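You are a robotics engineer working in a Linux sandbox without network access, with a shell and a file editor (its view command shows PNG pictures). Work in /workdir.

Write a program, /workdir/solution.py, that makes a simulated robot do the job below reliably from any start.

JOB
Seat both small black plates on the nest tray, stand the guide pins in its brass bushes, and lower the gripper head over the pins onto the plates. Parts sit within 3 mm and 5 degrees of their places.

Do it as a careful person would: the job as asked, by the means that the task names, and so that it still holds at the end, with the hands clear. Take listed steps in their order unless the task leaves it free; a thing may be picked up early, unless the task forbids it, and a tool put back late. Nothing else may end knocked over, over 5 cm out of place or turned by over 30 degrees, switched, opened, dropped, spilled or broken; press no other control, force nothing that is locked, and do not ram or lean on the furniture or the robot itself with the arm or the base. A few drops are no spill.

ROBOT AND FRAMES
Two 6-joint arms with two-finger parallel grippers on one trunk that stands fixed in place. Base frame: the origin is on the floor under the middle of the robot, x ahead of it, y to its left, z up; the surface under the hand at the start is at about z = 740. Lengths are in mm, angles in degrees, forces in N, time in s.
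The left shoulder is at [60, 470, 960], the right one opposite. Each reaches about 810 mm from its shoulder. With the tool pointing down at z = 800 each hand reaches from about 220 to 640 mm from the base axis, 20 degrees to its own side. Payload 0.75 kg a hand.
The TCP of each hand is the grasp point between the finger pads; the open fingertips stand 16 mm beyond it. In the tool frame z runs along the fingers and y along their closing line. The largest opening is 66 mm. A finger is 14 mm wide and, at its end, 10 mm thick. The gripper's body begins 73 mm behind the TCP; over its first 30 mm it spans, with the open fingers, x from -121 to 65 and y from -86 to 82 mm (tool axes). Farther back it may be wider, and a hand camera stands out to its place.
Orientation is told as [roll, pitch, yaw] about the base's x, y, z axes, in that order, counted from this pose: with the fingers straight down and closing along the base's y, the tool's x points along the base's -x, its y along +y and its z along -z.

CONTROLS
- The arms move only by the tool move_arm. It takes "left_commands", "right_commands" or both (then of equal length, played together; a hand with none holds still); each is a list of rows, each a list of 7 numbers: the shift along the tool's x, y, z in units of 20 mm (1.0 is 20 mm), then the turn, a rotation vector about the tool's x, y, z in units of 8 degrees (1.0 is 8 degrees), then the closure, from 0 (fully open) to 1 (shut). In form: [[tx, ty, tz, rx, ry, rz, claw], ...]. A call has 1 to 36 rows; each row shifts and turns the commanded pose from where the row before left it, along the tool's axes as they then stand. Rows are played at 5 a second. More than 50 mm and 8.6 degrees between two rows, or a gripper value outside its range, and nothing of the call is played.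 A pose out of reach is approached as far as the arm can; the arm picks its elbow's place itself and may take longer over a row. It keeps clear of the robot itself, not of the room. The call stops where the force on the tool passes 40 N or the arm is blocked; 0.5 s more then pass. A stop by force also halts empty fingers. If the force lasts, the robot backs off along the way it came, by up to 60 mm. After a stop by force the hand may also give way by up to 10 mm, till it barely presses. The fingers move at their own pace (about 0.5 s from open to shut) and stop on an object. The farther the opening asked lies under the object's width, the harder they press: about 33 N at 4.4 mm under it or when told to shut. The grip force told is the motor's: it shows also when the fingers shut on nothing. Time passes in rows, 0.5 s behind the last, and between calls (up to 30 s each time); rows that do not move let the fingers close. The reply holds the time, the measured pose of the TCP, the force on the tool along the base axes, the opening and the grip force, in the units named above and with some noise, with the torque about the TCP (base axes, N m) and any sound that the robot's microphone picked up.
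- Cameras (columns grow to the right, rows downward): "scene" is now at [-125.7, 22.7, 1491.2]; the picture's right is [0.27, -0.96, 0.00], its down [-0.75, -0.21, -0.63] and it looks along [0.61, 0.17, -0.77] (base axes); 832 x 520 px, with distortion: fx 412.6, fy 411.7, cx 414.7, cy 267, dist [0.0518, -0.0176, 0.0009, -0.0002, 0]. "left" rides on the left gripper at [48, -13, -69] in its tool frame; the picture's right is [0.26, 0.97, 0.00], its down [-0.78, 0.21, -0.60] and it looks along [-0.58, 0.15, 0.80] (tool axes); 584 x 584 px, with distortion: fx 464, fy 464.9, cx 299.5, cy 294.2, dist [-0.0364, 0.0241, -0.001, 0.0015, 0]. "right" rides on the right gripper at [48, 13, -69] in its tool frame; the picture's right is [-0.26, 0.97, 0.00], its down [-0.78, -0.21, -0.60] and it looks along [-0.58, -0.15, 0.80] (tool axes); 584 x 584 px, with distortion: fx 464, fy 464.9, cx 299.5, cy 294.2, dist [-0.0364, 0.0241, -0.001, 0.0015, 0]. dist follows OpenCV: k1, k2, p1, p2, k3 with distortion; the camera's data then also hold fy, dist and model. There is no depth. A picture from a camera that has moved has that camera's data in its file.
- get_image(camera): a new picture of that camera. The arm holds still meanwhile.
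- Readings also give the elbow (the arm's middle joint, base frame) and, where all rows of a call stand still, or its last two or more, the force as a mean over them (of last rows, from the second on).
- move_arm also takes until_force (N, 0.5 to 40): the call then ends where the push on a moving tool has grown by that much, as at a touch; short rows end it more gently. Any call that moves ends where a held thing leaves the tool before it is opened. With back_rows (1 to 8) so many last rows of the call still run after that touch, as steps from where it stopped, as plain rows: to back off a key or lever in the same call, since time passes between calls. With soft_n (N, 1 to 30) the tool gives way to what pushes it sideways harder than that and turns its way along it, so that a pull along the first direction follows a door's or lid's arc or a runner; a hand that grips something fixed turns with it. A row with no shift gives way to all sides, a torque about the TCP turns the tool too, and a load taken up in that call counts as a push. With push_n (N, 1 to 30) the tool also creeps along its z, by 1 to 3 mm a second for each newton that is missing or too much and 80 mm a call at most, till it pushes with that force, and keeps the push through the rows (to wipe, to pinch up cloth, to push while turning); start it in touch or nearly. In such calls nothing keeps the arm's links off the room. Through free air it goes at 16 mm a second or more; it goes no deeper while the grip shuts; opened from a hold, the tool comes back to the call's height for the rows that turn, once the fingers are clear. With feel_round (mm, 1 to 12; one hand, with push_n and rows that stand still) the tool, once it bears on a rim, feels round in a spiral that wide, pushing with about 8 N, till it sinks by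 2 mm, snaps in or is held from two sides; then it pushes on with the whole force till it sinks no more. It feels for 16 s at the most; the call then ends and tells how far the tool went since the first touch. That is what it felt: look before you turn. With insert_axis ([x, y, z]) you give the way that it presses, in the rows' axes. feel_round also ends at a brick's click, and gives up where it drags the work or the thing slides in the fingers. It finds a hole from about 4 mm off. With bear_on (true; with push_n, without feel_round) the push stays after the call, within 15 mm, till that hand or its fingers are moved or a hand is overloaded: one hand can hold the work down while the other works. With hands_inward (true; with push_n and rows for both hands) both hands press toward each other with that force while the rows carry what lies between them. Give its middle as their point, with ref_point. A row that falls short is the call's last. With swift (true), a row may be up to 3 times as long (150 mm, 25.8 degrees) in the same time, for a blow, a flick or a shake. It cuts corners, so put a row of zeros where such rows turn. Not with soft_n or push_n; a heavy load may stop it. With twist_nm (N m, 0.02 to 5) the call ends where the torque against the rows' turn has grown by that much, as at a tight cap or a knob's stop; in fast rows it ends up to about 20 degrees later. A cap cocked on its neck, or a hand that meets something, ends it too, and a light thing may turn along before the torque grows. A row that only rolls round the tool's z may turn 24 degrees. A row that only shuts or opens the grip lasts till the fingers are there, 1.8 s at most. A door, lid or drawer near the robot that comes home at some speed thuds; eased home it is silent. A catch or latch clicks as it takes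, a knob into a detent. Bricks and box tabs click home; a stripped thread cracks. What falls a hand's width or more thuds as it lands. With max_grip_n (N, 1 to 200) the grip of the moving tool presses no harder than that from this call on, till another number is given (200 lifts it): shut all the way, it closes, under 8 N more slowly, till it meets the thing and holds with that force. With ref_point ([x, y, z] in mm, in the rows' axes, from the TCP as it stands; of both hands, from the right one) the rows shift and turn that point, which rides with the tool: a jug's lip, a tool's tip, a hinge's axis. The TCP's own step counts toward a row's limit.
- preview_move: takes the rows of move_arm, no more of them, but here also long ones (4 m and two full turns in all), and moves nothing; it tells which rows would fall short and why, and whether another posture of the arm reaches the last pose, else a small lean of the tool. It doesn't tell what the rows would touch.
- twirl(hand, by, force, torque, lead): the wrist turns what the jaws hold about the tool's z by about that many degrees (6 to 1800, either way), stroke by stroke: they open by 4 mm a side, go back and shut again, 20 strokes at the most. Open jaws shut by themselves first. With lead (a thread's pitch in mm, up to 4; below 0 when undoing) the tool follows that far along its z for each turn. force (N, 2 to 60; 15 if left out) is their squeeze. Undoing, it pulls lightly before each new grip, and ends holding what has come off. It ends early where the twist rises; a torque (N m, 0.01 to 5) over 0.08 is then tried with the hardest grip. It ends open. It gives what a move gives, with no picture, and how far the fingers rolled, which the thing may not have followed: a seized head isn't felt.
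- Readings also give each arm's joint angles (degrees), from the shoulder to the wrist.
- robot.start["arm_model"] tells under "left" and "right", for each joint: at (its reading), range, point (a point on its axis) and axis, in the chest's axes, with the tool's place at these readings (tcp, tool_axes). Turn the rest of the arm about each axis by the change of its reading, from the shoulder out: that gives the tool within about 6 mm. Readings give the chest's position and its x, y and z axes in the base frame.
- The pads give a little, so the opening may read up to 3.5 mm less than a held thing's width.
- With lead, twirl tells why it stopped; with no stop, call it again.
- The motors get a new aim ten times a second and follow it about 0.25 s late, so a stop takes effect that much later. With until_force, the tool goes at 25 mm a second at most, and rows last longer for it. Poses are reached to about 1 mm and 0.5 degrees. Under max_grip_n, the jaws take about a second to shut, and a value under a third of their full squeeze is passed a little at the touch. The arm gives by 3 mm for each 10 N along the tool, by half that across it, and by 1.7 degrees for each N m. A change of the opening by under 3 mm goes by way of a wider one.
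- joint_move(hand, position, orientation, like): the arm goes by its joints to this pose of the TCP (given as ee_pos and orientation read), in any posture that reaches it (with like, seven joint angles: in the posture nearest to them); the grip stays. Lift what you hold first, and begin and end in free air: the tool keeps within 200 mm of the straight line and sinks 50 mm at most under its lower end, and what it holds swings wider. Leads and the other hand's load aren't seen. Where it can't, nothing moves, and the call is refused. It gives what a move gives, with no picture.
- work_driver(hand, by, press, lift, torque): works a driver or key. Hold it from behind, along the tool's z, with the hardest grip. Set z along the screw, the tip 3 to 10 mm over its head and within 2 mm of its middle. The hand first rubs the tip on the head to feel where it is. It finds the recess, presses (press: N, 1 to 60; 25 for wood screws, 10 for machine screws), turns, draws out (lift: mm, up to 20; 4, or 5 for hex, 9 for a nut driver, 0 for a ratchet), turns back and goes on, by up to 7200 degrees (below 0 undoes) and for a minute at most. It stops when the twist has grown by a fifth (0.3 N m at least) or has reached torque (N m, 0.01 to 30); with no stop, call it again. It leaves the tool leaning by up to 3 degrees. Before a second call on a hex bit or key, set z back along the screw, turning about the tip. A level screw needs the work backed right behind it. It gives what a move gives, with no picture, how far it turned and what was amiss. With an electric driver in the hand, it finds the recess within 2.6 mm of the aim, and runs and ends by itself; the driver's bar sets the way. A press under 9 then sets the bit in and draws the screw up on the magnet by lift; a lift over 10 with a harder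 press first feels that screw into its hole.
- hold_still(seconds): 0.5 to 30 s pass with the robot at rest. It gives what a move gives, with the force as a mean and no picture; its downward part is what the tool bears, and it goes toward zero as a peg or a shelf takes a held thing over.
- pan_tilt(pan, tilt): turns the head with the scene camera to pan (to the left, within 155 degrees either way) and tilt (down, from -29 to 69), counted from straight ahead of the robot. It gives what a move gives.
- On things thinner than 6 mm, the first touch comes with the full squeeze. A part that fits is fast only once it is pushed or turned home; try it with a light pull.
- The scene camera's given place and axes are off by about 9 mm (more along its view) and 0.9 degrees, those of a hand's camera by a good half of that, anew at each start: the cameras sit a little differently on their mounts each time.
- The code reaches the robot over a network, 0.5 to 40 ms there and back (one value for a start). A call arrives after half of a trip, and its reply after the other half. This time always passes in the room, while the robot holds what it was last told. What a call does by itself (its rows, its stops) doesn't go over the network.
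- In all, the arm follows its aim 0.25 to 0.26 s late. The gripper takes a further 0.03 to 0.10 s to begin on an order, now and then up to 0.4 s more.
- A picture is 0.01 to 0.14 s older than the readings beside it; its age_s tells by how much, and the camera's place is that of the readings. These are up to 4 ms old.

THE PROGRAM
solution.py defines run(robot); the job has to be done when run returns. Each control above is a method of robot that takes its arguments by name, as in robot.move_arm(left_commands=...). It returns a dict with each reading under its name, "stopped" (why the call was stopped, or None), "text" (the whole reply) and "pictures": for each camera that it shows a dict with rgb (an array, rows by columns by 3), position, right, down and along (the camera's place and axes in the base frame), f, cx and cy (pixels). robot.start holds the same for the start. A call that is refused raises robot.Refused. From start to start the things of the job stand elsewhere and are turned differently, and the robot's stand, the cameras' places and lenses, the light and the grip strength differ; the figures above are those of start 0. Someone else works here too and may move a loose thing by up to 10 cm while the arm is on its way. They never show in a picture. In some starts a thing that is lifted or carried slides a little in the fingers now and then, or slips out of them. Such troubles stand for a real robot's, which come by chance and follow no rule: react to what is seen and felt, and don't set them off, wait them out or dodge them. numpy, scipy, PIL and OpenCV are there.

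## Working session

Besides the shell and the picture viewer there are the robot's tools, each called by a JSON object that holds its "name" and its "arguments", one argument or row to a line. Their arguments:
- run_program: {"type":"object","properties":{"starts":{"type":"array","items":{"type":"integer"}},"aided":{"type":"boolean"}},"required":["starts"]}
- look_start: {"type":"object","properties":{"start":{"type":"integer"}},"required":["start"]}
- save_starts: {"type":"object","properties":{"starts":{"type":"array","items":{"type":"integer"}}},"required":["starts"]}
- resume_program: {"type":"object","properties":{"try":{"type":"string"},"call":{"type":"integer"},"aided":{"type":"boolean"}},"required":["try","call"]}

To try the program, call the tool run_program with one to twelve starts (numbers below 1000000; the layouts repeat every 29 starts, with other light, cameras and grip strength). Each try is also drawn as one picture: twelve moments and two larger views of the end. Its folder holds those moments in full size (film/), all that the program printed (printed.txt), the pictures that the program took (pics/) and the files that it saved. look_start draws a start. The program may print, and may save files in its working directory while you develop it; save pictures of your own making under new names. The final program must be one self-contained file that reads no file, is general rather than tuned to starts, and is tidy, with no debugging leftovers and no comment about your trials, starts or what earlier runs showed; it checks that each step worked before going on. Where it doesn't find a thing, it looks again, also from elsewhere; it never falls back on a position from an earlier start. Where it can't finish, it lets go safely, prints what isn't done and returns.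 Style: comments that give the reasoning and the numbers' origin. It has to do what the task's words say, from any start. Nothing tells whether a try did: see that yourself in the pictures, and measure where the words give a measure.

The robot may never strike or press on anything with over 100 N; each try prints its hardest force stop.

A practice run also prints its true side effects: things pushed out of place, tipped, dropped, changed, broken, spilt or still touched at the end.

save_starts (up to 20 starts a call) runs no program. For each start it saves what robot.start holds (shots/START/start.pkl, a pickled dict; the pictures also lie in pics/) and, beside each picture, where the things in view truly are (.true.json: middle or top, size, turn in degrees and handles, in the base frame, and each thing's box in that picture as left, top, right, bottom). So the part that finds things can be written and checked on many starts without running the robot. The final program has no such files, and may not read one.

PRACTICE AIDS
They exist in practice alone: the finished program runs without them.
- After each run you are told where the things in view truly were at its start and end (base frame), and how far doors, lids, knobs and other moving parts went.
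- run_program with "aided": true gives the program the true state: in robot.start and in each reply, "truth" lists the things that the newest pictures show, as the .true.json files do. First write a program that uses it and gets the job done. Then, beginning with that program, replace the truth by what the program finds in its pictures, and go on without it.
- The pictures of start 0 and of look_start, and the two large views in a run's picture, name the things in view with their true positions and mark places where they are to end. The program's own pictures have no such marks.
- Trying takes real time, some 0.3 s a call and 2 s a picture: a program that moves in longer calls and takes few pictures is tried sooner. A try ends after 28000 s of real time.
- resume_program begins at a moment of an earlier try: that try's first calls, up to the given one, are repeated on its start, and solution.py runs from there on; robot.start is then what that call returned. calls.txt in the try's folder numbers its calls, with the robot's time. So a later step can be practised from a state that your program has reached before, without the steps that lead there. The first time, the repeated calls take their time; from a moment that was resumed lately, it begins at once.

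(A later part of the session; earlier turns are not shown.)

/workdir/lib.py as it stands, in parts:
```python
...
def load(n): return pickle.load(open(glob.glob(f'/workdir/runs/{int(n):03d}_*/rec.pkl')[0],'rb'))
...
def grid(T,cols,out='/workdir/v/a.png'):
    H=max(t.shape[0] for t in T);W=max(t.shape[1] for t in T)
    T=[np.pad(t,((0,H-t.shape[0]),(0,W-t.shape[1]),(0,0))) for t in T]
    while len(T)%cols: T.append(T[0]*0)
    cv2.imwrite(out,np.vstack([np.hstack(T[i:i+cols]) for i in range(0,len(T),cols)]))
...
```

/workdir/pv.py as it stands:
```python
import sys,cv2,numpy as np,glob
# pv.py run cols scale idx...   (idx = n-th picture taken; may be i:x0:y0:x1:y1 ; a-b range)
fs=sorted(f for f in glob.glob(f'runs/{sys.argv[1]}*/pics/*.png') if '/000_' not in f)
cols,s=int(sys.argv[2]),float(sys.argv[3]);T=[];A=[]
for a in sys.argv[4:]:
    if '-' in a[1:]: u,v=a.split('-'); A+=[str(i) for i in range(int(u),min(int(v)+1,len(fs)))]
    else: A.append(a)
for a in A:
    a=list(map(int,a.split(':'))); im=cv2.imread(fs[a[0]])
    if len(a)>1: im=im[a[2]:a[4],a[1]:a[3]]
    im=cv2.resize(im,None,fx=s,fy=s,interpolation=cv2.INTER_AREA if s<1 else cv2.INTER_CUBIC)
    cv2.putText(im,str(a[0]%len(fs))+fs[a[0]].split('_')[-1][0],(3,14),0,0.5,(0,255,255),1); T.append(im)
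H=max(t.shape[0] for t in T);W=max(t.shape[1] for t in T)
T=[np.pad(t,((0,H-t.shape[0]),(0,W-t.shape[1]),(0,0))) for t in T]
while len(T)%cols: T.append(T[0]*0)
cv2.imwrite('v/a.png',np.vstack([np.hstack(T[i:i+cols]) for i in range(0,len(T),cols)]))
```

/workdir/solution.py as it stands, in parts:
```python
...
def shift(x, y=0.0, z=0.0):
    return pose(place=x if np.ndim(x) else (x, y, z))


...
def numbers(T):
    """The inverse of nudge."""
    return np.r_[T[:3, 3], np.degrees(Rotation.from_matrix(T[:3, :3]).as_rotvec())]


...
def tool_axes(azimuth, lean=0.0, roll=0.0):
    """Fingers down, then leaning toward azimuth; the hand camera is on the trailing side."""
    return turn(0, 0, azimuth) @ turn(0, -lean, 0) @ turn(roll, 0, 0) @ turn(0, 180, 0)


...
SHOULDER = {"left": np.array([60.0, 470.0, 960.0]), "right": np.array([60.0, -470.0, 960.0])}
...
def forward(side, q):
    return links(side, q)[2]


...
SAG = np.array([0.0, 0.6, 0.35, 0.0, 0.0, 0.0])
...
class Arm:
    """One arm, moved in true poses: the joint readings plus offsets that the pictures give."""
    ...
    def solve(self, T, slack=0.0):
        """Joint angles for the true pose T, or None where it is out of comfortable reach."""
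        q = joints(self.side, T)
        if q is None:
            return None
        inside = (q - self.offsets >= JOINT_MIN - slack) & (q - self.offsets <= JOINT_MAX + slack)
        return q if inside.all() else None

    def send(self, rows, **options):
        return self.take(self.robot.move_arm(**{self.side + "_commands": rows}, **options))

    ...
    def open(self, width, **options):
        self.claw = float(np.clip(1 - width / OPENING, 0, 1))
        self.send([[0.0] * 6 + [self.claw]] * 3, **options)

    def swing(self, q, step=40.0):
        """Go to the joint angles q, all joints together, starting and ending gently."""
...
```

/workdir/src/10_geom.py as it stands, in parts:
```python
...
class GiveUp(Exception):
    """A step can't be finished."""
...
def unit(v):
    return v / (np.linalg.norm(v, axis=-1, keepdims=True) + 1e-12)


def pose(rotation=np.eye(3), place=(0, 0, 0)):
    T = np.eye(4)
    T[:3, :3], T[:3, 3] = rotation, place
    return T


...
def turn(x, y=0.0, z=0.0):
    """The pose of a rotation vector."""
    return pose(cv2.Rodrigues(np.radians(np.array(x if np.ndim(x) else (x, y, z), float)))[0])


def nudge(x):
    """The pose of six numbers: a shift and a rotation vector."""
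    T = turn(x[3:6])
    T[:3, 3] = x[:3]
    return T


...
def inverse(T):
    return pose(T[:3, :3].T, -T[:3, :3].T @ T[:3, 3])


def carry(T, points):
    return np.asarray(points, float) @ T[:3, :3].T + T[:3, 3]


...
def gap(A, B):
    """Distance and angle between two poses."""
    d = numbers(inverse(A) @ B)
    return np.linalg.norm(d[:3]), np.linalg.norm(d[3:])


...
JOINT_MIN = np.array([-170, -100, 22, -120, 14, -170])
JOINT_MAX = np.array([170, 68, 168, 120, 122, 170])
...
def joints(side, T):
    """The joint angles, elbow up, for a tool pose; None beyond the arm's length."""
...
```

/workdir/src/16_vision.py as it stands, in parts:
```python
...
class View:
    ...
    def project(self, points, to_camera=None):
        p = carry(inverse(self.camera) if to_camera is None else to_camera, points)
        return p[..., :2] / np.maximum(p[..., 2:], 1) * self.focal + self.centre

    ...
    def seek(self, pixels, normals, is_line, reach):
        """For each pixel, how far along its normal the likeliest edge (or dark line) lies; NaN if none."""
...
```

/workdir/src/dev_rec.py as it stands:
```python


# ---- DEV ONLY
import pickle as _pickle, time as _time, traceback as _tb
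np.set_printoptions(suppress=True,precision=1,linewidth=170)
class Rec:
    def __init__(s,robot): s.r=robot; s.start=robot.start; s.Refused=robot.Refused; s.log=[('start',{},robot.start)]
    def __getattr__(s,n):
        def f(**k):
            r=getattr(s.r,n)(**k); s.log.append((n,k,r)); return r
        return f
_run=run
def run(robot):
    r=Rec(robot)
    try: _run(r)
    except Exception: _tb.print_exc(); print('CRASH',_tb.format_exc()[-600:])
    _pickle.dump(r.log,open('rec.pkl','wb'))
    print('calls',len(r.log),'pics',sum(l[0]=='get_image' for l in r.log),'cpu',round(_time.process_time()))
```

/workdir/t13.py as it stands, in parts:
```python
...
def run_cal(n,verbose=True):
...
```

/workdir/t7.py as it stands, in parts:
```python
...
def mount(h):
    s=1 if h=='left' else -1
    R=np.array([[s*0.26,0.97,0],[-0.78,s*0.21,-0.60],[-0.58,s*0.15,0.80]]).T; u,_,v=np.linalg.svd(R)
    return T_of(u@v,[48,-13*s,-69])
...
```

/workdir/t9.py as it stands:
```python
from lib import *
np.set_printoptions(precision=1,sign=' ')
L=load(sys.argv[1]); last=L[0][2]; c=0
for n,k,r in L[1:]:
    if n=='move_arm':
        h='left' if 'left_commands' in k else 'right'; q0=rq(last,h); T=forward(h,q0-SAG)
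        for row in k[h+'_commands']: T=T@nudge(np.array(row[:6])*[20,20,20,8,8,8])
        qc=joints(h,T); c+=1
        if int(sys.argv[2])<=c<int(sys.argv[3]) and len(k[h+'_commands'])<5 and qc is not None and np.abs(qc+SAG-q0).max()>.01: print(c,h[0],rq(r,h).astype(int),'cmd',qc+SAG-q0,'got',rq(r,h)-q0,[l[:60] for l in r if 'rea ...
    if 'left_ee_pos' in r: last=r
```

View /workdir/v/a.png

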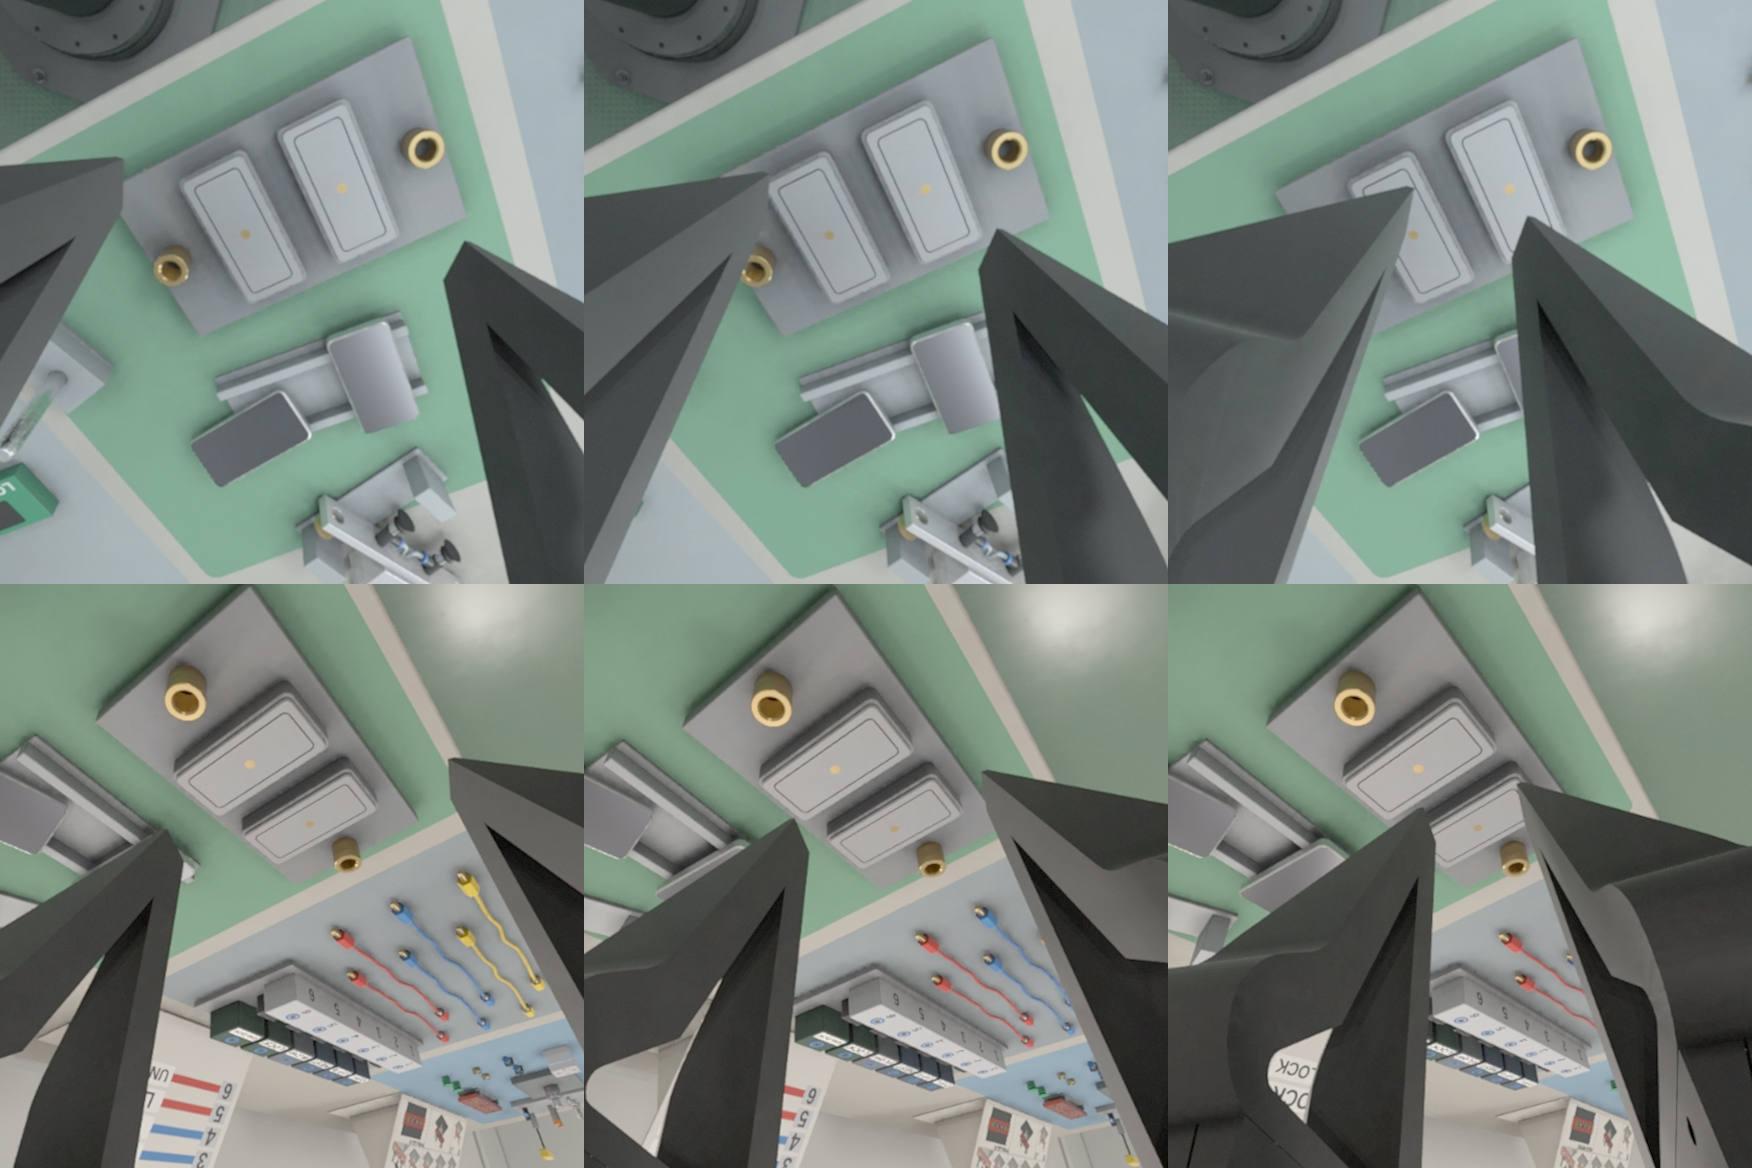

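```bash
cd /workdir; cat > t14.py <<'E'
from t13 import *
V,t,A,P=run_cal(8,False)
def bp(v,uv,y):
    r=np.r_[(np.array(uv)-v.centre)/v.focal,1]@v.mount[:3,:3].T; o=v.mount[:3,3]; return o+r*(y-o[1])/r[1]
print(bp(V[1],(122,158),-33),bp(V[1],(121,210),-33),bp(V[1],(0,432),-33))
print(bp(V[1],(465,241),33),bp(V[1],(444,281),33),bp(V[1],(509,583),33))
print(bp(V[17],(165,245),-33),bp(V[17],(184,280),-33),bp(V[17],(127,583),-33))
print(bp(V[17],(450,174),33),bp(V[17],(451,214),33),bp(V[17],(583,448),33))
def seg(a,b,n): a,b=np.array(a,float),np.array(b,float); return a+(b-a)*np.linspace(0,1,n+2)[1:-1,None],np.tile(unit(b-a),(n,1))
def model(p,w):
    a1,a2,zt,y0,sx,t0,ox,oy,sy=p; Ls=[]
    for s in(1,-1):
        y=w/2+y0; m=np.array([1,s,1])
        Ls+=[seg(m*[a1,y,zt],m*[-a2,y,zt],10),seg(m*[-a2,y,zt],m*[-a2-sx*30,y+sy*30,zt-30],25),seg(m*[a1,y+t0,zt],m*[a1+ox*20,y+t0+oy*20,zt-20],20)]
    return np.vstack([l[0] for l in Ls]),np.vstack([l[1] for l in Ls])
idx=(1,2,3,17,18,19)
def obs(x,reach):
    O=[]
    for i in idx:
        v=V[i]; Pn,D=model(x[:9],v.width); T=inverse(v.mount@nudge(x[9:15] if i<10 else x[15:21])); uv=v.project(Pn,T); n=unit(v.project(Pn+.1*D,T)-uv)[:,::-1]*(1,-1)
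        off=v.seek(uv,n,np.zeros(len(uv),bool),reach); ok=np.isfinite(off)&(uv>6).all(1)&(uv<578).all(1); O.append((uv+n*np.nan_to_num(off)[:,None],n,ok))
    return O
x0=np.r_[6,6,15,0,.2,1,.2,.45,0,np.zeros(12)]; sp=np.r_[5,5,5,2,1,2,1,1,.2,np.tile([.7,.7,.8,.15,.25,.3],2)]; x=x0.copy()
def res(x,O,pri=True):
    R=[]
    for i,o in zip(idx,O):
        v=V[i]; T=inverse(v.mount@nudge(x[9:15] if i<10 else x[15:21])); R.append(((v.project(model(x[:9],v.width)[0],T)-o[0])*o[1]).sum(1)[o[2]])
    return np.concatenate(R+[(x-x0)/sp]*pri)
for reach in(25,15,8,4,2):
    O=obs(x,reach); x=least_squares(res,x,args=(O,),loss='soft_l1',f_scale=1).x; print(reach,x,np.median(np.abs(res(x,O,False))))
T=[]
for i in idx:
    v=V[i]; im=(255*(v.rgb[...,::-1]/255.)**0.55).astype('u1')
    for p in v.project(model(x[:9],v.width)[0],inverse(v.mount@nudge(x[9:15] if i<10 else x[15:21]))): cv2.circle(im,tuple(p.round().astype(int)),1,(0,0,255),-1)
    T.append(im[130:])
grid(T,3)
E
python t14.py
```

```text
[  8.5 -33.   15.8] [ -2.27 -33.    16.47] [ -8.18 -33.   -30.12]
[ 9.11 33.   14.53] [-0.56 33.   14.22] [-12.11  33.   -38.6 ]
[  8.01 -33.    18.32] [ -3.16 -33.    18.99] [-13.15 -33.   -48.39]
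[12.7  33.    8.84] [ 2.64 33.   10.64] [  0.63  33.   -46.39]
25 [ 8.98  0.89 15.89  0.01  0.39  1.47  0.18  0.5   0.1  -0.11 -0.16  0.3   0.23 -0.14  0.14 -1.06  0.44 -0.11 -0.07 -0.01 -0.37] 0.616285777127787
15 [ 8.5   1.31 15.97 -0.15  0.37  1.95  0.21  0.43  0.1   0.34 -0.28  0.44  0.   -0.45  0.07 -0.94  0.9  -0.14 -0.01 -0.05 -0.1 ] 0.2895696889782411
8 [ 8.6   1.23 15.86 -0.16  0.36  1.9   0.21  0.43  0.1   0.06 -0.34  0.43 -0.01 -0.26  0.1  -1.06  0.91 -0.18  0.   -0.01 -0.12] 0.289542067956449
4 [ 8.66  1.2  15.85 -0.16  0.35  1.88  0.2   0.44  0.1   0.02 -0.32  0.41  0.01 -0.23  0.11 -0.93  0.8  -0.18 -0.03 -0.09 -0.07] 0.2766799949693705
2 [ 8.64  1.2  15.85 -0.15  0.35  1.92  0.2   0.45  0.1   0.01 -0.32  0.4   0.01 -0.22  0.13 -0.8   0.77 -0.18 -0.03 -0.16 -0.03] 0.24839526323992
```

View /workdir/v/a.png

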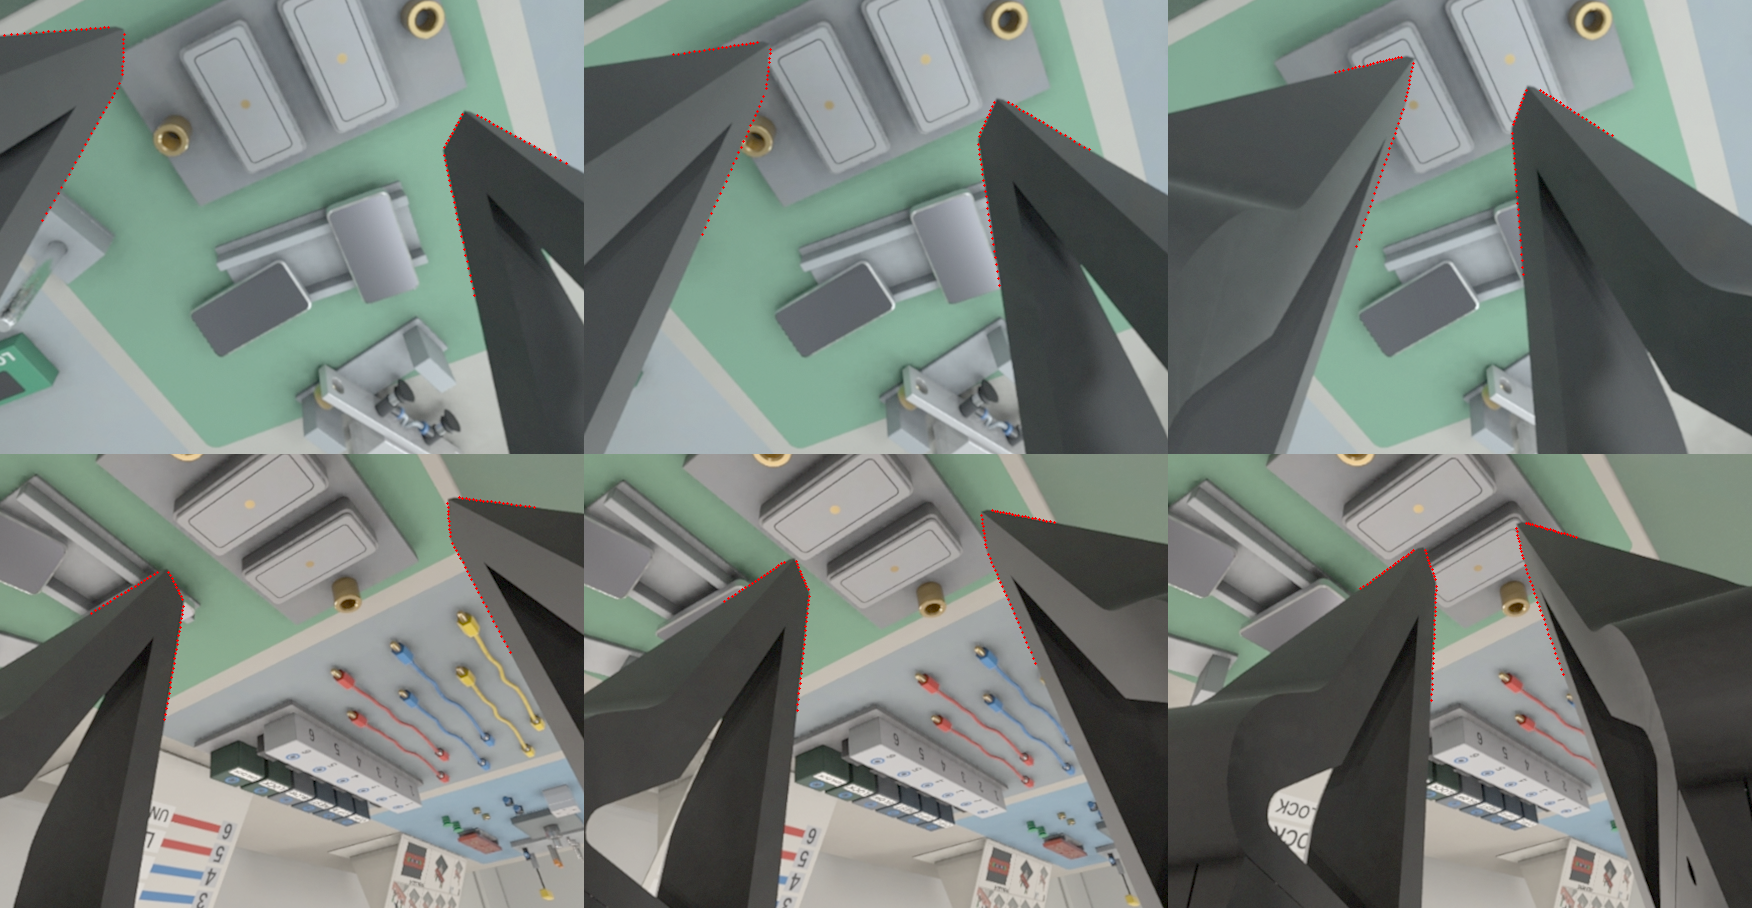

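```bash
cd /workdir; cat > build.sh <<'E'
#!/bin/bash
# build.sh [extra files]  -> solution.py with dev tail
cat src/[0-9]*.py "$@" src/dev_rec.py > solution.py
E
chmod +x build.sh; cat > exp_band.py <<'E'

def run(robot):
    arms={s:Arm(robot,s) for s in SHOULDER}
    park={'left':shift(330,520,1020)@tool_axes(10,0),'right':shift(330,-520,1020)@tool_axes(-10,0)}
    for s,a in arms.items(): a.swing(a.solve(park[s]))
    out=[]
    for s,sg in(('left',1),('right',-1)):
      a=arms[s]
      for r,z,lean in((280,930,0),(400,930,0),(520,930,0),(600,930,20),(690,930,45),(400,1060,0)):
        T=shift(60+r*np.cos(1.1),sg*(470-r*np.sin(1.1)),z)@tool_axes(-63*sg,lean); a.swing(a.solve(T))
        qc=a.q-SAG; q0=qc.copy(); rec=[]
        for d in(2,1,1,-2,-1,-1,-1,2,1,1):
            q2=qc+d*np.array([1,1,-1,1,1,1])*0.9; st=numbers(inverse(forward(s,qc))@forward(s,q2)); qc=q2
            a.send([[*map(float,st/[20,20,20,8,8,8]),0.0],[0.0]*7]); rec.append((qc-q0,a.q-q0-SAG,a.q))
        e=np.array([c-g for c,g,_ in rec]); print(s,r,z,lean,np.round(((e[1]+e[2]+e[8]+e[9])/4-(e[5]+e[6])/2)/2*100).astype(int)); out.append((s,rec))
      a.swing(a.solve(park[s]))
    import pickle; pickle.dump(out,open('band.pkl','wb'))
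    l,r=arms['left'],arms['right']
    r.swing(r.solve(shift(330,-170,930)@tool_axes(90,45)))
    for az,w in((0,66),(-90,66),(-90,12),(-150,46)):
        l.swing(l.solve(shift(330,130,930)@tool_axes(az,0))); l.open(w); robot.get_image(camera='right')
E
./build.sh exp_band.py
```

```text
(no output)
```

{"name": "run_program", "arguments": {
  "starts": [0],
  "aided": true
}}

```text
start 0: the program ran to its end; ended at 166 s after 149 calls; force stops 0; side effects: none; picture: runs/009_start0/film.png
truly, at the start (base frame, mm): small black plate middle [563.0, 62.0, 744.0], turned -99.0 degrees; guide pin middle [277.0, 21.0, 792.0], turned -91.0 degrees; small black plate middle [345.0, -114.0, 752.0], turned -159.0 degrees; guide pin middle [327.0, 20.0, 792.0], turned -91.0 degrees; gripper head middle [567.0, 254.0, 793.0], turned 59.0 degrees; red plug middle [392.0, 401.0, 746.0], turned -90.0 degrees; nest tray middle [315.0, 190.0, 757.0], turned -90.0 degrees; blue plug middle [324.0, 401.0, 746.0], turned -90.0 degrees; parking stand middle [556.0, 193.0, 761.0], turned -90.0 degrees; pin block middle [302.0, 21.0, 752.0], turned -91.0 degrees; case middle [301.0, -176.0, 748.0], turned -106.0 degrees; yellow plug middle [256.0, 401.0, 746.0], turned -90.0 degrees; red plug middle [426.0, 491.0, 746.0], turned -90.0 degrees; blue plug middle [358.0, 491.0, 746.0], turned -90.0 degrees; yellow plug middle [290.0, 491.0, 746.0], turned -90.0 degrees; ribbed rest middle [455.0, 65.0, 748.0], turned -90.0 degrees
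truly, at the end (base frame, mm): small black plate middle [563.0, 62.0, 744.0], turned -99.0 degrees; guide pin middle [277.0, 21.0, 792.0], turned -91.0 degrees; small black plate middle [345.0, -114.0, 752.0], turned -159.0 degrees; guide pin middle [327.0, 20.0, 792.0], turned -91.0 degrees; gripper head middle [567.0, 254.0, 793.0], turned 59.0 degrees; case middle [301.0, -176.0, 748.0], turned -106.0 degrees; nest tray middle [315.0, 190.0, 757.0], turned -90.0 degrees; case middle [440.0, -155.0, 748.0], turned -92.0 degrees; pin block middle [302.0, 21.0, 752.0], turned -91.0 degrees; brown mailer left inner wall middle [353.0, -289.0, 741.0], turned to -0.0 degrees (shut 90.0, open 0.0); ribbed rest middle [455.0, 65.0, 748.0], turned -90.0 degrees; brown mailer left wall top middle [353.0, -320.0, 741.0], turned to -0.0 degrees (shut 90.0, open 0.0); brown mailer left outer wall middle [353.0, -352.0, 741.0], turned to -0.0 degrees (shut 90.0, open 0.0); brown mailer left front ear middle [280.0, -365.0, 741.0], turned to -0.0 degrees (shut 90.0, open 0.0); brown mailer left back ear middle [426.0, -365.0, 741.0], turned to 0.0 degrees (shut 90.0, open 0.0); parking stand middle [556.0, 193.0, 761.0], turned -90.0 degrees
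truly, parts that move: brown mailer right outer wall turns from 90 (shut) to 0 (open) degrees: -0 at the start, -0 to -0 on the way, -0 at the end; brown mailer right front ear turns from 90 (shut) to 0 (open) degrees: -0 at the start, -0 to -0 on the way, -0 at the end; brown mailer front wall turns from 90 (shut) to 0 (open) degrees: 0 at the start, 0 to 0 on the way, 0 at the end; brown mailer right wall top turns from 90 (shut) to 0 (open) degrees: -0 at the start, -0 to -0 on the way, -0 at the end; brown mailer right back ear turns from 90 (shut) to 0 (open) degrees: 0 at the start, 0 to 0 on the way, 0 at the end; brown mailer back wall turns from 90 (shut) to 0 (open) degrees: -0 at the start, -0 to -0 on the way, -0 at the end; brown mailer right inner wall turns from 90 (shut) to 0 (open) degrees: -0 at the start, -0 to -0 on the way, -0 at the end; brown mailer left inner wall turns from 90 (shut) to 0 (open) degrees: -0 at the start, -0 to -0 on the way, -0 at the end
left 280 930 0 [ 14  55 -41  13  11  23]
left 400 930 0 [ 15  74 -55  12  25  24]
left 520 930 0 [  8  85 -39   9   8  22]
left 600 930 20 [  1  84 -35  10  19  18]
left 690 930 45 [  0  95 -46  11  26   6]
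left 400 1060 0 [  1  61 -34  28  10  -2]
right 280 930 0 [  7  48 -45  25  22  -4]
right 400 930 0 [ 13  74 -56  19  23  15]
right 520 930 0 [  5  89 -56  22  26  10]
right 600 930 20 [  5  94 -37  19   5  12]
right 690 930 45 [  6 100 -56  15  21   5]
right 400 1060 0 [ 19  73 -66  15  36  16]
calls 150 pics 4 cpu 2
```

```bash
cd /workdir; python - <<'E'
from lib import *
np.set_printoptions(precision=2,sign=' ')
B=pickle.load(open('runs/009_start0/band.pkl','rb'))
for k in(1,4):
    for c,g,q in B[k][1]: print(c[:1],c-g)
    print()
E
python pv.py 009 4 0.85 0-3
```

```text
[ 1.8] [ 0.2 -0.1  0.1  0.1  0.1  0.5]
[ 2.7] [ 0.3  0.  -0.   0.1  0.1  0.6]
[ 3.6] [ 0.2 -0.1  0.1  0.3  0.2  0.4]
[ 1.8] [ 0.2 -1.6  1.   0.  -0.2  0.4]
[ 0.9] [ 0.  -1.6  1.1 -0.1 -0.4 -0. ]
[ 0.] [-0.1 -1.4  1.   0.1 -0.2  0.1]
[-0.9] [ 0.1 -1.5  1.1 -0.3 -0.3  0.1]
[ 0.9] [ 0.   0.1  0.   0.2  0.1  0.4]
[ 1.8] [ 0.3  0.   0.1  0.1  0.1  0.5]
[ 2.7] [ 0.4  0.2 -0.4  0.1  0.6  0.8]

[ 1.8] [ 0.  -0.1 -0.   0.2  0.5 -0.2]
[ 2.7] [ 0.  -0.  -0.3  0.3  1.  -0.2]
[ 3.6] [ 0.  -0.  -0.3  0.4  0.8 -0.3]
[ 1.8] [ 0.3 -1.8  0.7 -0.7  0.6  0.4]
[ 0.9] [ 0.2 -2.1  0.7 -0.7  0.5  0.1]
[ 0.] [ 0.  -2.   0.7 -0.2  0.2 -0.2]
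[-0.9] [ 0.1 -1.7  0.3 -0.1  0.5 -0.2]
[ 0.9] [ 0.  -0.  -0.6  0.1  1.  -0.3]
[ 1.8] [ 0.1  0.2 -0.7 -0.2  0.9  0.1]
[ 2.7] [ 0.1 -0.  -0.4 -0.2  0.8  0.1]
```

View /workdir/v/a.png

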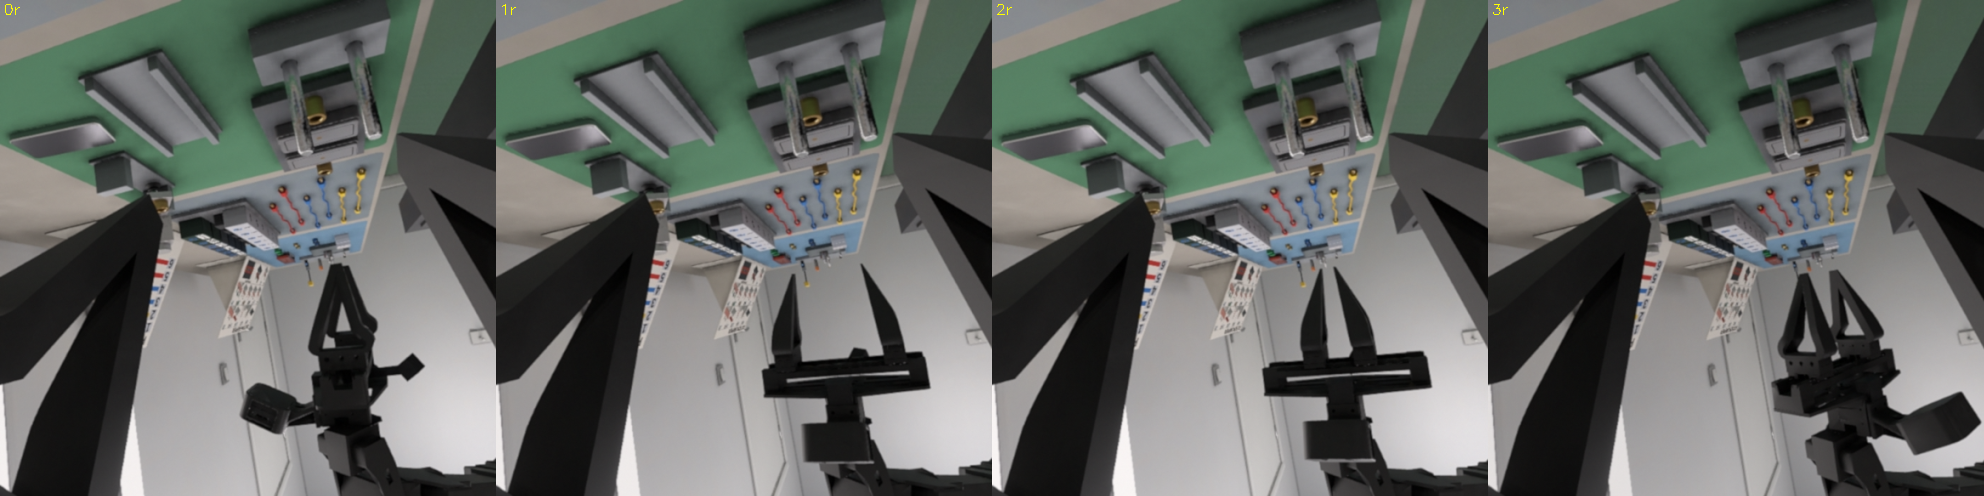

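```bash
cd /workdir; cat > src/20_arm.py <<'E'


# ---------------------------------------------------------------- moving an arm

OPENING = 66.0
# How far the arm's weight drags the shoulder and elbow below their aim.
SAG = np.array([0.0, 0.6, 0.35, 0.0, 0.0, 0.0])
# What a miss counts: sideways in full, height and tilt little, as things are set down by feel,
# and a degree of yaw what it makes at the head's bushes.
MISS_WEIGHTS = np.array([1.0, 1.0, 0.3, 0.6, 0.6, 1.5])


def camera_mount(side):
    """The hand camera in the tool frame, as given in the task."""
    s = 1 if side == "left" else -1
    axes = [[0.256 * s, -0.7758, -0.5768], [0.9667, 0.2055 * s, 0.1527 * s], [0.0, -0.5966, 0.8025]]
    return pose(Rotation.from_matrix(axes).as_matrix(), (48, -13 * s, -69))


class Arm:
    """One arm, moved in true poses: the joint readings plus offsets that the pictures give."""

    def __init__(self, robot, side):
        self.robot, self.side = robot, side
        self.offsets = np.zeros(6)
        self.mount = camera_mount(side)
        self.wound = np.zeros(6)  # how far each joint's aim is ahead of it, within the dead band
        self.claw = 0.0
        self.take(robot.start)

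    def take(self, reply):
        self.reply = reply
        # The third of the seven joints is fixed. The angles are less noisy than the pose reading.
        self.reading = np.delete(np.array(reply[self.side + "_joint angles"], float), 2)
        self.width = reply[self.side + "_gripper_width"]
        self.force = np.array(reply[self.side + "_force"], float)
        return reply

    @property
    def q(self):
        return self.reading + self.offsets

    @property
    def tool(self):
        return forward(self.side, self.q)

    def solve(self, T, slack=0.0):
        """Joint angles for the true pose T, or None where it is out of comfortable reach."""
        q = joints(self.side, T)
        if q is None:
            return None
        inside = (q - self.offsets >= JOINT_MIN - slack) & (q - self.offsets <= JOINT_MAX + slack)
        return q if inside.all() else None

    def dead_band(self, q):
        """Half the play that friction gives each joint, from stepping the arm to and fro.

        The shoulder's grows with the load on it, and so with the hand's distance.
        """
        distance = np.linalg.norm((forward(self.side, q)[:3, 3] - SHOULDER[self.side])[:2])
        return np.array([0.12, 0.22 + 0.00105 * distance, 0.42, 0.1, 0.1, 0.1])

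    def send(self, rows, **options):
        return self.take(self.robot.move_arm(**{self.side + "_commands": rows}, **options))

    def play(self, path, rest=1, **options):
        """Run through true joint angles. Each joint is aimed a dead band ahead, so that it follows.

        Rows count from the commanded pose, which is never told, so they are built as steps from
        where the arm is measured to be. Returns False if the move was stopped.
        """
        begin = last = self.q
        aim, rows = forward(self.side, begin + self.wound - SAG), []
        for q in path:
            band = self.dead_band(q)
            self.wound = np.clip(self.wound + 15 * (q - last), -band, band)
            goal = forward(self.side, q + self.wound - SAG)
            step = numbers(inverse(aim) @ goal)
            parts = int(max(np.linalg.norm(step[:3]) / 48, np.linalg.norm(step[3:]) / 8.4)) + 1
            rows += [[*map(float, step / parts / [20, 20, 20, 8, 8, 8]), self.claw]] * parts
            last, aim = q, goal
        rows += [[0.0] * 6 + [self.claw]] * rest
        for first in range(0, len(rows), 36):
            if self.send(rows[first:first + 36], **options)["stopped"]:
                self.wound = np.zeros(6)
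                return False
        if np.abs(last - begin).max() < 3:
            self.wound = np.clip(self.wound + last - self.q, -band, band)
        return True

    def line(self, goal, step=25.0, **options):
        """Go straight to a pose, step mm a row."""
        here = self.tool
        spin = numbers(goal @ inverse(here))[3:]
        way = goal[:3, 3] - here[:3, 3]
        count = int(max(np.linalg.norm(way) / step, np.linalg.norm(spin) / 6)) + 1
        path = [self.solve(shift(here[:3, 3] + way * t) @ turn(spin * t) @ pose(here[:3, :3]), slack=8)
                for t in np.arange(1, count + 1) / count]
        if any(q is None for q in path):
            raise GiveUp("a straight move leaves the %s arm's reach" % self.side)
        return self.play(path, **options)

    def miss(self, q, goal, point):
        T = forward(self.side, q)
        return MISS_WEIGHTS * np.r_[carry(T, point) - carry(goal, point), numbers(T @ inverse(goal))[3:]]

    def correct(self, goal, point, **options):
        """One step toward a pose near by, for a point of the tool's frame.

        The big joints stick, so they are left alone when nearly right, and the wrist makes up for them.
        """
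        q, want = self.q, self.solve(goal, slack=8)
        if want is None:
            raise GiveUp("a place lies beyond the %s arm's reach" % self.side)
        q = np.where(np.abs(want - q) > (0.12, 0.17, 0.22, 0, 0, 0), want, q)
        q[3:] = least_squares(lambda wrist: self.miss(np.r_[q[:3], wrist], goal, point), q[3:], max_nfev=4).x
        return self.play([q], **options)

    def settle(self, goal, point=(0, 0, 0), tolerance=0.8, tries=8):
        """Take out what friction left over."""
        for _ in range(tries):
            if np.linalg.norm(self.miss(self.q, goal, point)) < tolerance or not self.correct(goal, point):
                return

    def open(self, width, **options):
        self.claw = float(np.clip(1 - width / OPENING, 0, 1))
        self.send([[0.0] * 6 + [self.claw]] * 3, **options)

    def swing(self, q, step=40.0):
        """Go to the joint angles q, all joints together, starting and ending gently."""
        begin = self.q
        poses = [forward(self.side, begin + (q - begin) * t) for t in np.linspace(0, 1, 9)]
        length, turned = np.sum([gap(a, b) for a, b in zip(poses, poses[1:])], axis=0)
        count = int(max(length / step, turned / 7)) + 2
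        pace = np.minimum(np.minimum(np.arange(count) + 1, count - np.arange(count)), 2.0)
        return self.play([begin + (q - begin) * t for t in np.cumsum(pace) / pace.sum()])
E
cat > exp_fine.py <<'E'

def run(robot):
    arms={s:Arm(robot,s) for s in SHOULDER}
    park={'left':shift(330,520,1020)@tool_axes(10,0),'right':shift(330,-520,1020)@tool_axes(-10,0)}
    for s,a in arms.items(): a.swing(a.solve(park[s]))
    P=np.array([0,0,70.]); rng=np.random.default_rng(1)
    for s,sg in(('left',1),):
      a=arms[s]
      for r,z,lean,az in((300,900,0,-60),(420,900,0,0),(540,900,0,-30),(620,900,25,-60),(690,900,45,-63),(480,900,25,0)):
        T=shift(60+r*np.cos(1.1),sg*(470-r*np.sin(1.1)),z)@tool_axes(az*sg,lean); a.swing(a.solve(shift(0,0,40)@T)); a.line(T)
        m=lambda T:'%.1f'%np.linalg.norm(a.miss(a.q,T,P))
        print(r,end=': ')
        for k in range(2):
            for i in range(7):
                print(m(T),end=' ')
                if np.linalg.norm(a.miss(a.q,T,P))<.5: break
                a.correct(T,P)
            print('|',end=' ')
            if k==0: T=shift(*rng.normal(0,1.5,2))@T
        for i in range(4):
            T=shift(0,0,-4)@T; a.correct(T,P); e=a.miss(a.q,T,P)/MISS_WEIGHTS; print('%.1f/%.1f'%(np.hypot(*e[:2]),e[2]),end=' ')
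        print()
E
./build.sh exp_fine.py
```

```text
(no output)
```

{"name": "run_program", "arguments": {
  "starts": [0],
  "aided": true
}}

```text
start 0: the program ran to its end; ended at 122 s after 112 calls; force stops 0; side effects: none; picture: runs/010_start0/film.png
truly, at the start (base frame, mm): small black plate middle [563.0, 62.0, 744.0], turned -99.0 degrees; guide pin middle [277.0, 21.0, 792.0], turned -91.0 degrees; small black plate middle [345.0, -114.0, 752.0], turned -159.0 degrees; guide pin middle [327.0, 20.0, 792.0], turned -91.0 degrees; gripper head middle [567.0, 254.0, 793.0], turned 59.0 degrees; red plug middle [392.0, 401.0, 746.0], turned -90.0 degrees; nest tray middle [315.0, 190.0, 757.0], turned -90.0 degrees; blue plug middle [324.0, 401.0, 746.0], turned -90.0 degrees; parking stand middle [556.0, 193.0, 761.0], turned -90.0 degrees; pin block middle [302.0, 21.0, 752.0], turned -91.0 degrees; case middle [301.0, -176.0, 748.0], turned -106.0 degrees; yellow plug middle [256.0, 401.0, 746.0], turned -90.0 degrees; red plug middle [426.0, 491.0, 746.0], turned -90.0 degrees; blue plug middle [358.0, 491.0, 746.0], turned -90.0 degrees; yellow plug middle [290.0, 491.0, 746.0], turned -90.0 degrees; ribbed rest middle [455.0, 65.0, 748.0], turned -90.0 degrees
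truly, at the end (base frame, mm): small black plate middle [563.0, 62.0, 744.0], turned -99.0 degrees; guide pin middle [277.0, 21.0, 792.0], turned -91.0 degrees; small black plate middle [345.0, -114.0, 752.0], turned -159.0 degrees; guide pin middle [327.0, 20.0, 792.0], turned -91.0 degrees; gripper head middle [567.0, 254.0, 793.0], turned 59.0 degrees; pin block middle [302.0, 21.0, 752.0], turned -91.0 degrees; nest tray middle [315.0, 190.0, 757.0], turned -90.0 degrees; ribbed rest middle [455.0, 65.0, 748.0], turned -90.0 degrees; case middle [301.0, -176.0, 748.0], turned -106.0 degrees; brown mailer middle [353.0, -465.0, 741.0], turned -90.0 degrees; brown mailer right outer wall middle [353.0, -578.0, 741.0], turned to -0.0 degrees (shut 90.0, open 0.0); brown mailer right front ear middle [280.0, -565.0, 741.0], turned to -0.0 degrees (shut 90.0, open 0.0); brown mailer front wall middle [279.0, -465.0, 741.0], turned to 0.0 degrees (shut 90.0, open 0.0); case middle [440.0, -155.0, 748.0], turned -92.0 degrees; brown mailer right wall top middle [353.0, -610.0, 741.0], turned to -0.0 degrees (shut 90.0, open 0.0); brown mailer right back ear middle [426.0, -565.0, 741.0], turned to 0.0 degrees (shut 90.0, open 0.0)
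truly, parts that move: brown mailer right outer wall turns from 90 (shut) to 0 (open) degrees: -0 at the start, -0 to -0 on the way, -0 at the end; brown mailer right front ear turns from 90 (shut) to 0 (open) degrees: -0 at the start, -0 to -0 on the way, -0 at the end; brown mailer front wall turns from 90 (shut) to 0 (open) degrees: 0 at the start, 0 to 0 on the way, 0 at the end; brown mailer right wall top turns from 90 (shut) to 0 (open) degrees: -0 at the start, -0 to -0 on the way, -0 at the end; brown mailer right back ear turns from 90 (shut) to 0 (open) degrees: 0 at the start, 0 to 0 on the way, 0 at the end; brown mailer back wall turns from 90 (shut) to 0 (open) degrees: -0 at the start, -0 to -0 on the way, -0 at the end; brown mailer right inner wall turns from 90 (shut) to 0 (open) degrees: -0 at the start, -0 to -0 on the way, -0 at the end; brown mailer left inner wall turns from 90 (shut) to 0 (open) degrees: -0 at the start, -0 to -0 on the way, -0 at the end
300: 1.0 0.5 1.5 0.8 0.9 0.4 | 1.6 0.7 1.0 1.2 0.9 1.1 1.0 | 1.0/-0.7 0.8/-0.2 0.7/-0.9 1.5/-0.3 
420: 1.6 2.2 1.7 1.0 1.2 1.1 1.0 | 1.9 1.9 2.5 1.1 1.2 1.0 0.3 | 1.7/2.9 1.9/-3.4 1.1/-0.9 2.5/-0.8 
540: 2.4 0.7 2.0 1.0 0.9 1.5 1.3 | 2.4 1.4 2.0 1.2 2.0 2.2 0.5 | 1.7/-2.4 2.2/-1.2 1.1/-0.3 1.4/2.8 
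620: 1.4 2.4 1.3 1.9 2.4 0.8 1.0 | 2.0 0.7 1.2 1.2 0.9 1.0 2.4 | 1.8/1.0 2.0/1.3 2.5/-2.7 1.5/0.9 
690: 2.1 1.9 2.6 2.8 1.3 0.3 | 0.8 1.4 0.4 | 0.5/0.9 1.2/0.9 1.2/-0.8 0.4/-1.3 
480: 1.5 1.2 1.7 0.9 1.3 1.3 2.3 | 0.8 2.3 2.5 2.9 1.6 1.2 1.0 | 0.7/-1.0 0.6/-0.9 1.5/-1.3 2.1/-1.5 
calls 113 pics 0 cpu 3
```

```bash
cd /workdir; python t9.py 10 20 60 | cut -c1-130
```

```text
20 l [  62    0  126    0   53    2] cmd [-0.3  0.5  0.3  0.3 -0.8 -0.3] got [-0.2  0.4  0.3  0.6 -0.9 -0.6] []
22 l [ 63  17  97   0  64  62] cmd [ 0.   2.7  4.4  0.4 -6.7 -0.3] got [ 0.   2.5  3.5  0.6 -6.4 -0.4] []
23 l [ 63  17  97   0  65  62] cmd [ 0.  -0.   0.  -0.6  0.3  0.5] got [ 0.   0.1  0.1 -0.5  0.3  0.2] []
24 l [ 63  17  97   0  65  63] cmd [ 0.  -0.   0.   0.2 -0.4  0.1] got [ 0.   0.   0.   0.1 -0.1  0.4] []
25 l [ 63  17  97   0  64  62] cmd [ 0.  -0.   0.   0.  -0.3 -0.3] got [ 0.   0.   0.   0.2 -0.5 -0.5] []
26 l [ 63  17  97   0  65  63] cmd [ 0.  -0.   0.  -0.2  0.2  0.2] got [ 0.   0.  -0.3 -0.4  0.6  0.2] []
27 l [ 63  17  97   0  65  63] cmd [-0.  -0.   0.3  0.2 -0.4 -0.2] got [ 0.   0.1  0.   0.   0.   0. ] []
28 l [ 63  17  97   0  65  63] cmd [-0.  -0.   0.3  0.2 -0.4 -0. ] got [ 0.2  0.   0.   0.1 -0.1  0. ] []
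29 l [ 63  17  97   0  64  63] cmd [-0.2 -0.   0.3  0.1 -0.3  0.2] got [-0.2  0.   0.5  0.6 -0.9  0.1] []
30 l [ 62  17  97   0  64  62] cmd [-0.   0.5 -1.4 -0.4  0.8 -0.3] got [-0.2  0.1 -0.4 -0.2  0.  -0.2] []
31 l [ 62  18  96   0  65  62] cmd [ 0.3  0.2 -0.4 -0.3  0.8  0.4] got [ 0.1  0.3 -0.4 -0.5  1.   0. ] []
32 l [ 63  18  96   0  65  63] cmd [ 0.2 -0.   0.   0.2 -0.2  0.2] got [ 0.1  0.1 -0.2  0.1  0.1  0.1] []
33 l [ 63  18  97   0  64  63] cmd [-0.  -1.3  0.8  0.2 -0.3 -0.3] got [ 0.1  0.   0.3  0.3 -0.4  0. ] []
34 l [ 63  18  97   0  64  63] cmd [ 0.  -0.2  0.  -0.4 -0.   0.3] got [ 0.  -0.3  0.   0.   0.   0. ] []
35 l [ 63  18  97   0  64  63] cmd [ 0.  -0.   0.  -0.2  0.2  0.1] got [ 0.   0.   0.  -0.2  0.   0. ] []
36 l [ 63  18  97   0  64  63] cmd [ 0.   1.7  0.3 -0.  -0.8  0.1] got [ 0.   0.   0.3 -0.4 -0.5  0.2] []
37 l [ 63  19  97   0  63  63] cmd [-0.   0.7  0.3  0.4 -0.7 -0.2] got [ 0.1  1.2  0.3  0.4 -0.6  0. ] []
38 l [ 63  19  97   0  63  63] cmd [-0.  -0.   0.3 -0.4 -0.9  0.3] got [ 0.2  0.2  0.  -0.3 -0.5  0.2] []
39 l [ 63  19  98   0  61  63] cmd [-0.3 -0.   0.7  0.4 -1.  -0.4] got [ 0.   0.1  0.7  0.1 -1.5  0. ] []
41 l [ 62  41  57   0  81  33] cmd [ 0.3  0.1  6.9 -0.3 -7.  -0.3] got [-0.1  0.   6.4 -0.3 -6.9 -0.2] []
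42 l [ 63  41  57   0  81  33] cmd [ 0.1  0.  -1.1  0.4  0.3 -0.1] got [ 0.2  0.  -0.1  0.2 -0.1 -0.1] []
43 l [ 63  41  57   0  81  32] cmd [ 0.  -0.  -0.  -0.3  0.   0.3] got [ 0.   0.  -0.4  0.   0.1 -0.1] []
44 l [ 63  41  56   0  81  32] cmd [ 0.   0.  -0.  -0.1  0.5  0.2] got [ 0.   0.2 -0.3  0.   0.7  0. ] []
45 l [ 63  41  57   0  81  33] cmd [ 0.  -0.   0.7 -0.1 -0.7  0.2] got [ 0.   0.   0.3 -0.3 -0.5  0.5] []
46 l [ 63  41  57   0  81  33] cmd [ 0.  -0.   0.   0.2  0.3 -0.3] got [ 0.   0.   0.2  0.   0.1  0. ] []
47 l [ 63  41  57   0  81  33] cmd [ 0.  -0.   0.   0.2 -0.4 -0.3] got [ 0.   0.   0.   0.1  0.  -0.2] []
48 l [ 63  41  57   0  80  32] cmd [-0.   0.   0.   0.1 -0.3 -0.1] got [ 0.   0.   0.   0.1 -0.6 -0.3] []
49 l [ 63  41  57   0  80  32] cmd [-0.4  0.  -0.   0.2  0.3 -0.2] got [-0.1  0.   0.2  0.  -0.1 -0.1] []
50 l [ 63  41  57   0  81  32] cmd [-0.1 -0.  -0.   0.1  0.2  0.2] got [ 0.   0.1  0.   0.   0.5  0.1] []
51 l [ 62  41  57   0  81  32] cmd [-0.1 -1.4 -0.   0.1 -0.3 -0.2] got [-0.4  0.  -0.5  0.4  0.2  0. ] []
52 l [ 62  41  57   0  81  32] cmd [ 0.3 -0.2  0.3 -0.3 -0.2 -0. ] got [ 0.  -0.1  0.2  0.  -0.5 -0.2] []
53 l [ 63  41  57   0  81  32] cmd [ 0.3 -0.   0.  -0.3  0.4  0.2] got [ 0.4 -0.2  0.5 -0.5  0.3  0. ] []
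54 l [ 63  41  57   0  81  33] cmd [-0.2 -0.  -0.7  0.2  0.   0.2] got [ 0.   0.  -0.4  0.   0.   0.3] []
55 l [ 63  41  57   0  81  33] cmd [-0.1 -0.  -0.   0.2  0.  -0.2] got [ 0.   0.  -0.1  0.   0.   0. ] []
56 l [ 62  41  58   0  80  32] cmd [-0.1  1.7  1.3  0.2 -0.9 -0.1] got [-0.3  0.1  1.4  0.6 -1.2 -0.4] []
57 l [ 62  41  58   0  80  32] cmd [ 0.2  0.4 -0.4 -0.4 -0.3  0.3] got [ 0.   0.4 -0.2 -0.3  0.1  0. ] []
58 l [ 62  41  59   0  79  33] cmd [ 0.2 -0.   1.1 -0.1 -0.7  0.3] got [ 0.2  0.   0.6 -0.2 -0.9  0.8] []
59 l [ 62  41  59   0  79  33] cmd [-0.   0.4 -0.   0.1 -0.6 -0.5] got [ 0.   0.1  0.   0.   0.  -0.2] []
```

```bash
cd /workdir; cat > exp_noise.py <<'E'

def run(robot):
    a=Arm(robot,'left')
    def series(name,row,n,N=16,**k):
        a.swing(a.solve(shift(330,250,950)@tool_axes(-40,0))); a.send([[*(np.array(row)/np.linalg.norm(row)*3/[20,20,20,8,8,8]),0.],[0.]*7]); Q=[a.q]
        for i in range(N):
            a.send([[*map(float,np.array(row)/n/[20,20,20,8,8,8]),0.]]*n+[[0.]*7],**k); Q.append(a.q)
        d=np.diff(Q,axis=0); print(name,'mean',(d.mean(0)*100).round().astype(int),'sd',(d.std(0)*100).round().astype(int))
    series('rot .8x1',[0,0,0,0,0,.8],1)
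    series('rot .8/8',[0,0,0,0,0,.8],8)
    series('rot .8/32',[0,0,0,0,0,.8],32)
    series('rot .2x1',[0,0,0,0,0,.2],1)
    series('rot 3x1',[0,0,0,0,0,3],1)
    series('tr 3x1',[0,3,0,0,0,0],1)
    series('tr 3/8',[0,3,0,0,0,0],8)
    series('tr 3/32',[0,3,0,0,0,0],32)
    series('tr .8x1',[0,.8,0,0,0,0],1)
    series('tr 3 uf',[0,3,0,0,0,0],1,until_force=15)
E
./build.sh exp_noise.py
```

```text
(no output)
```

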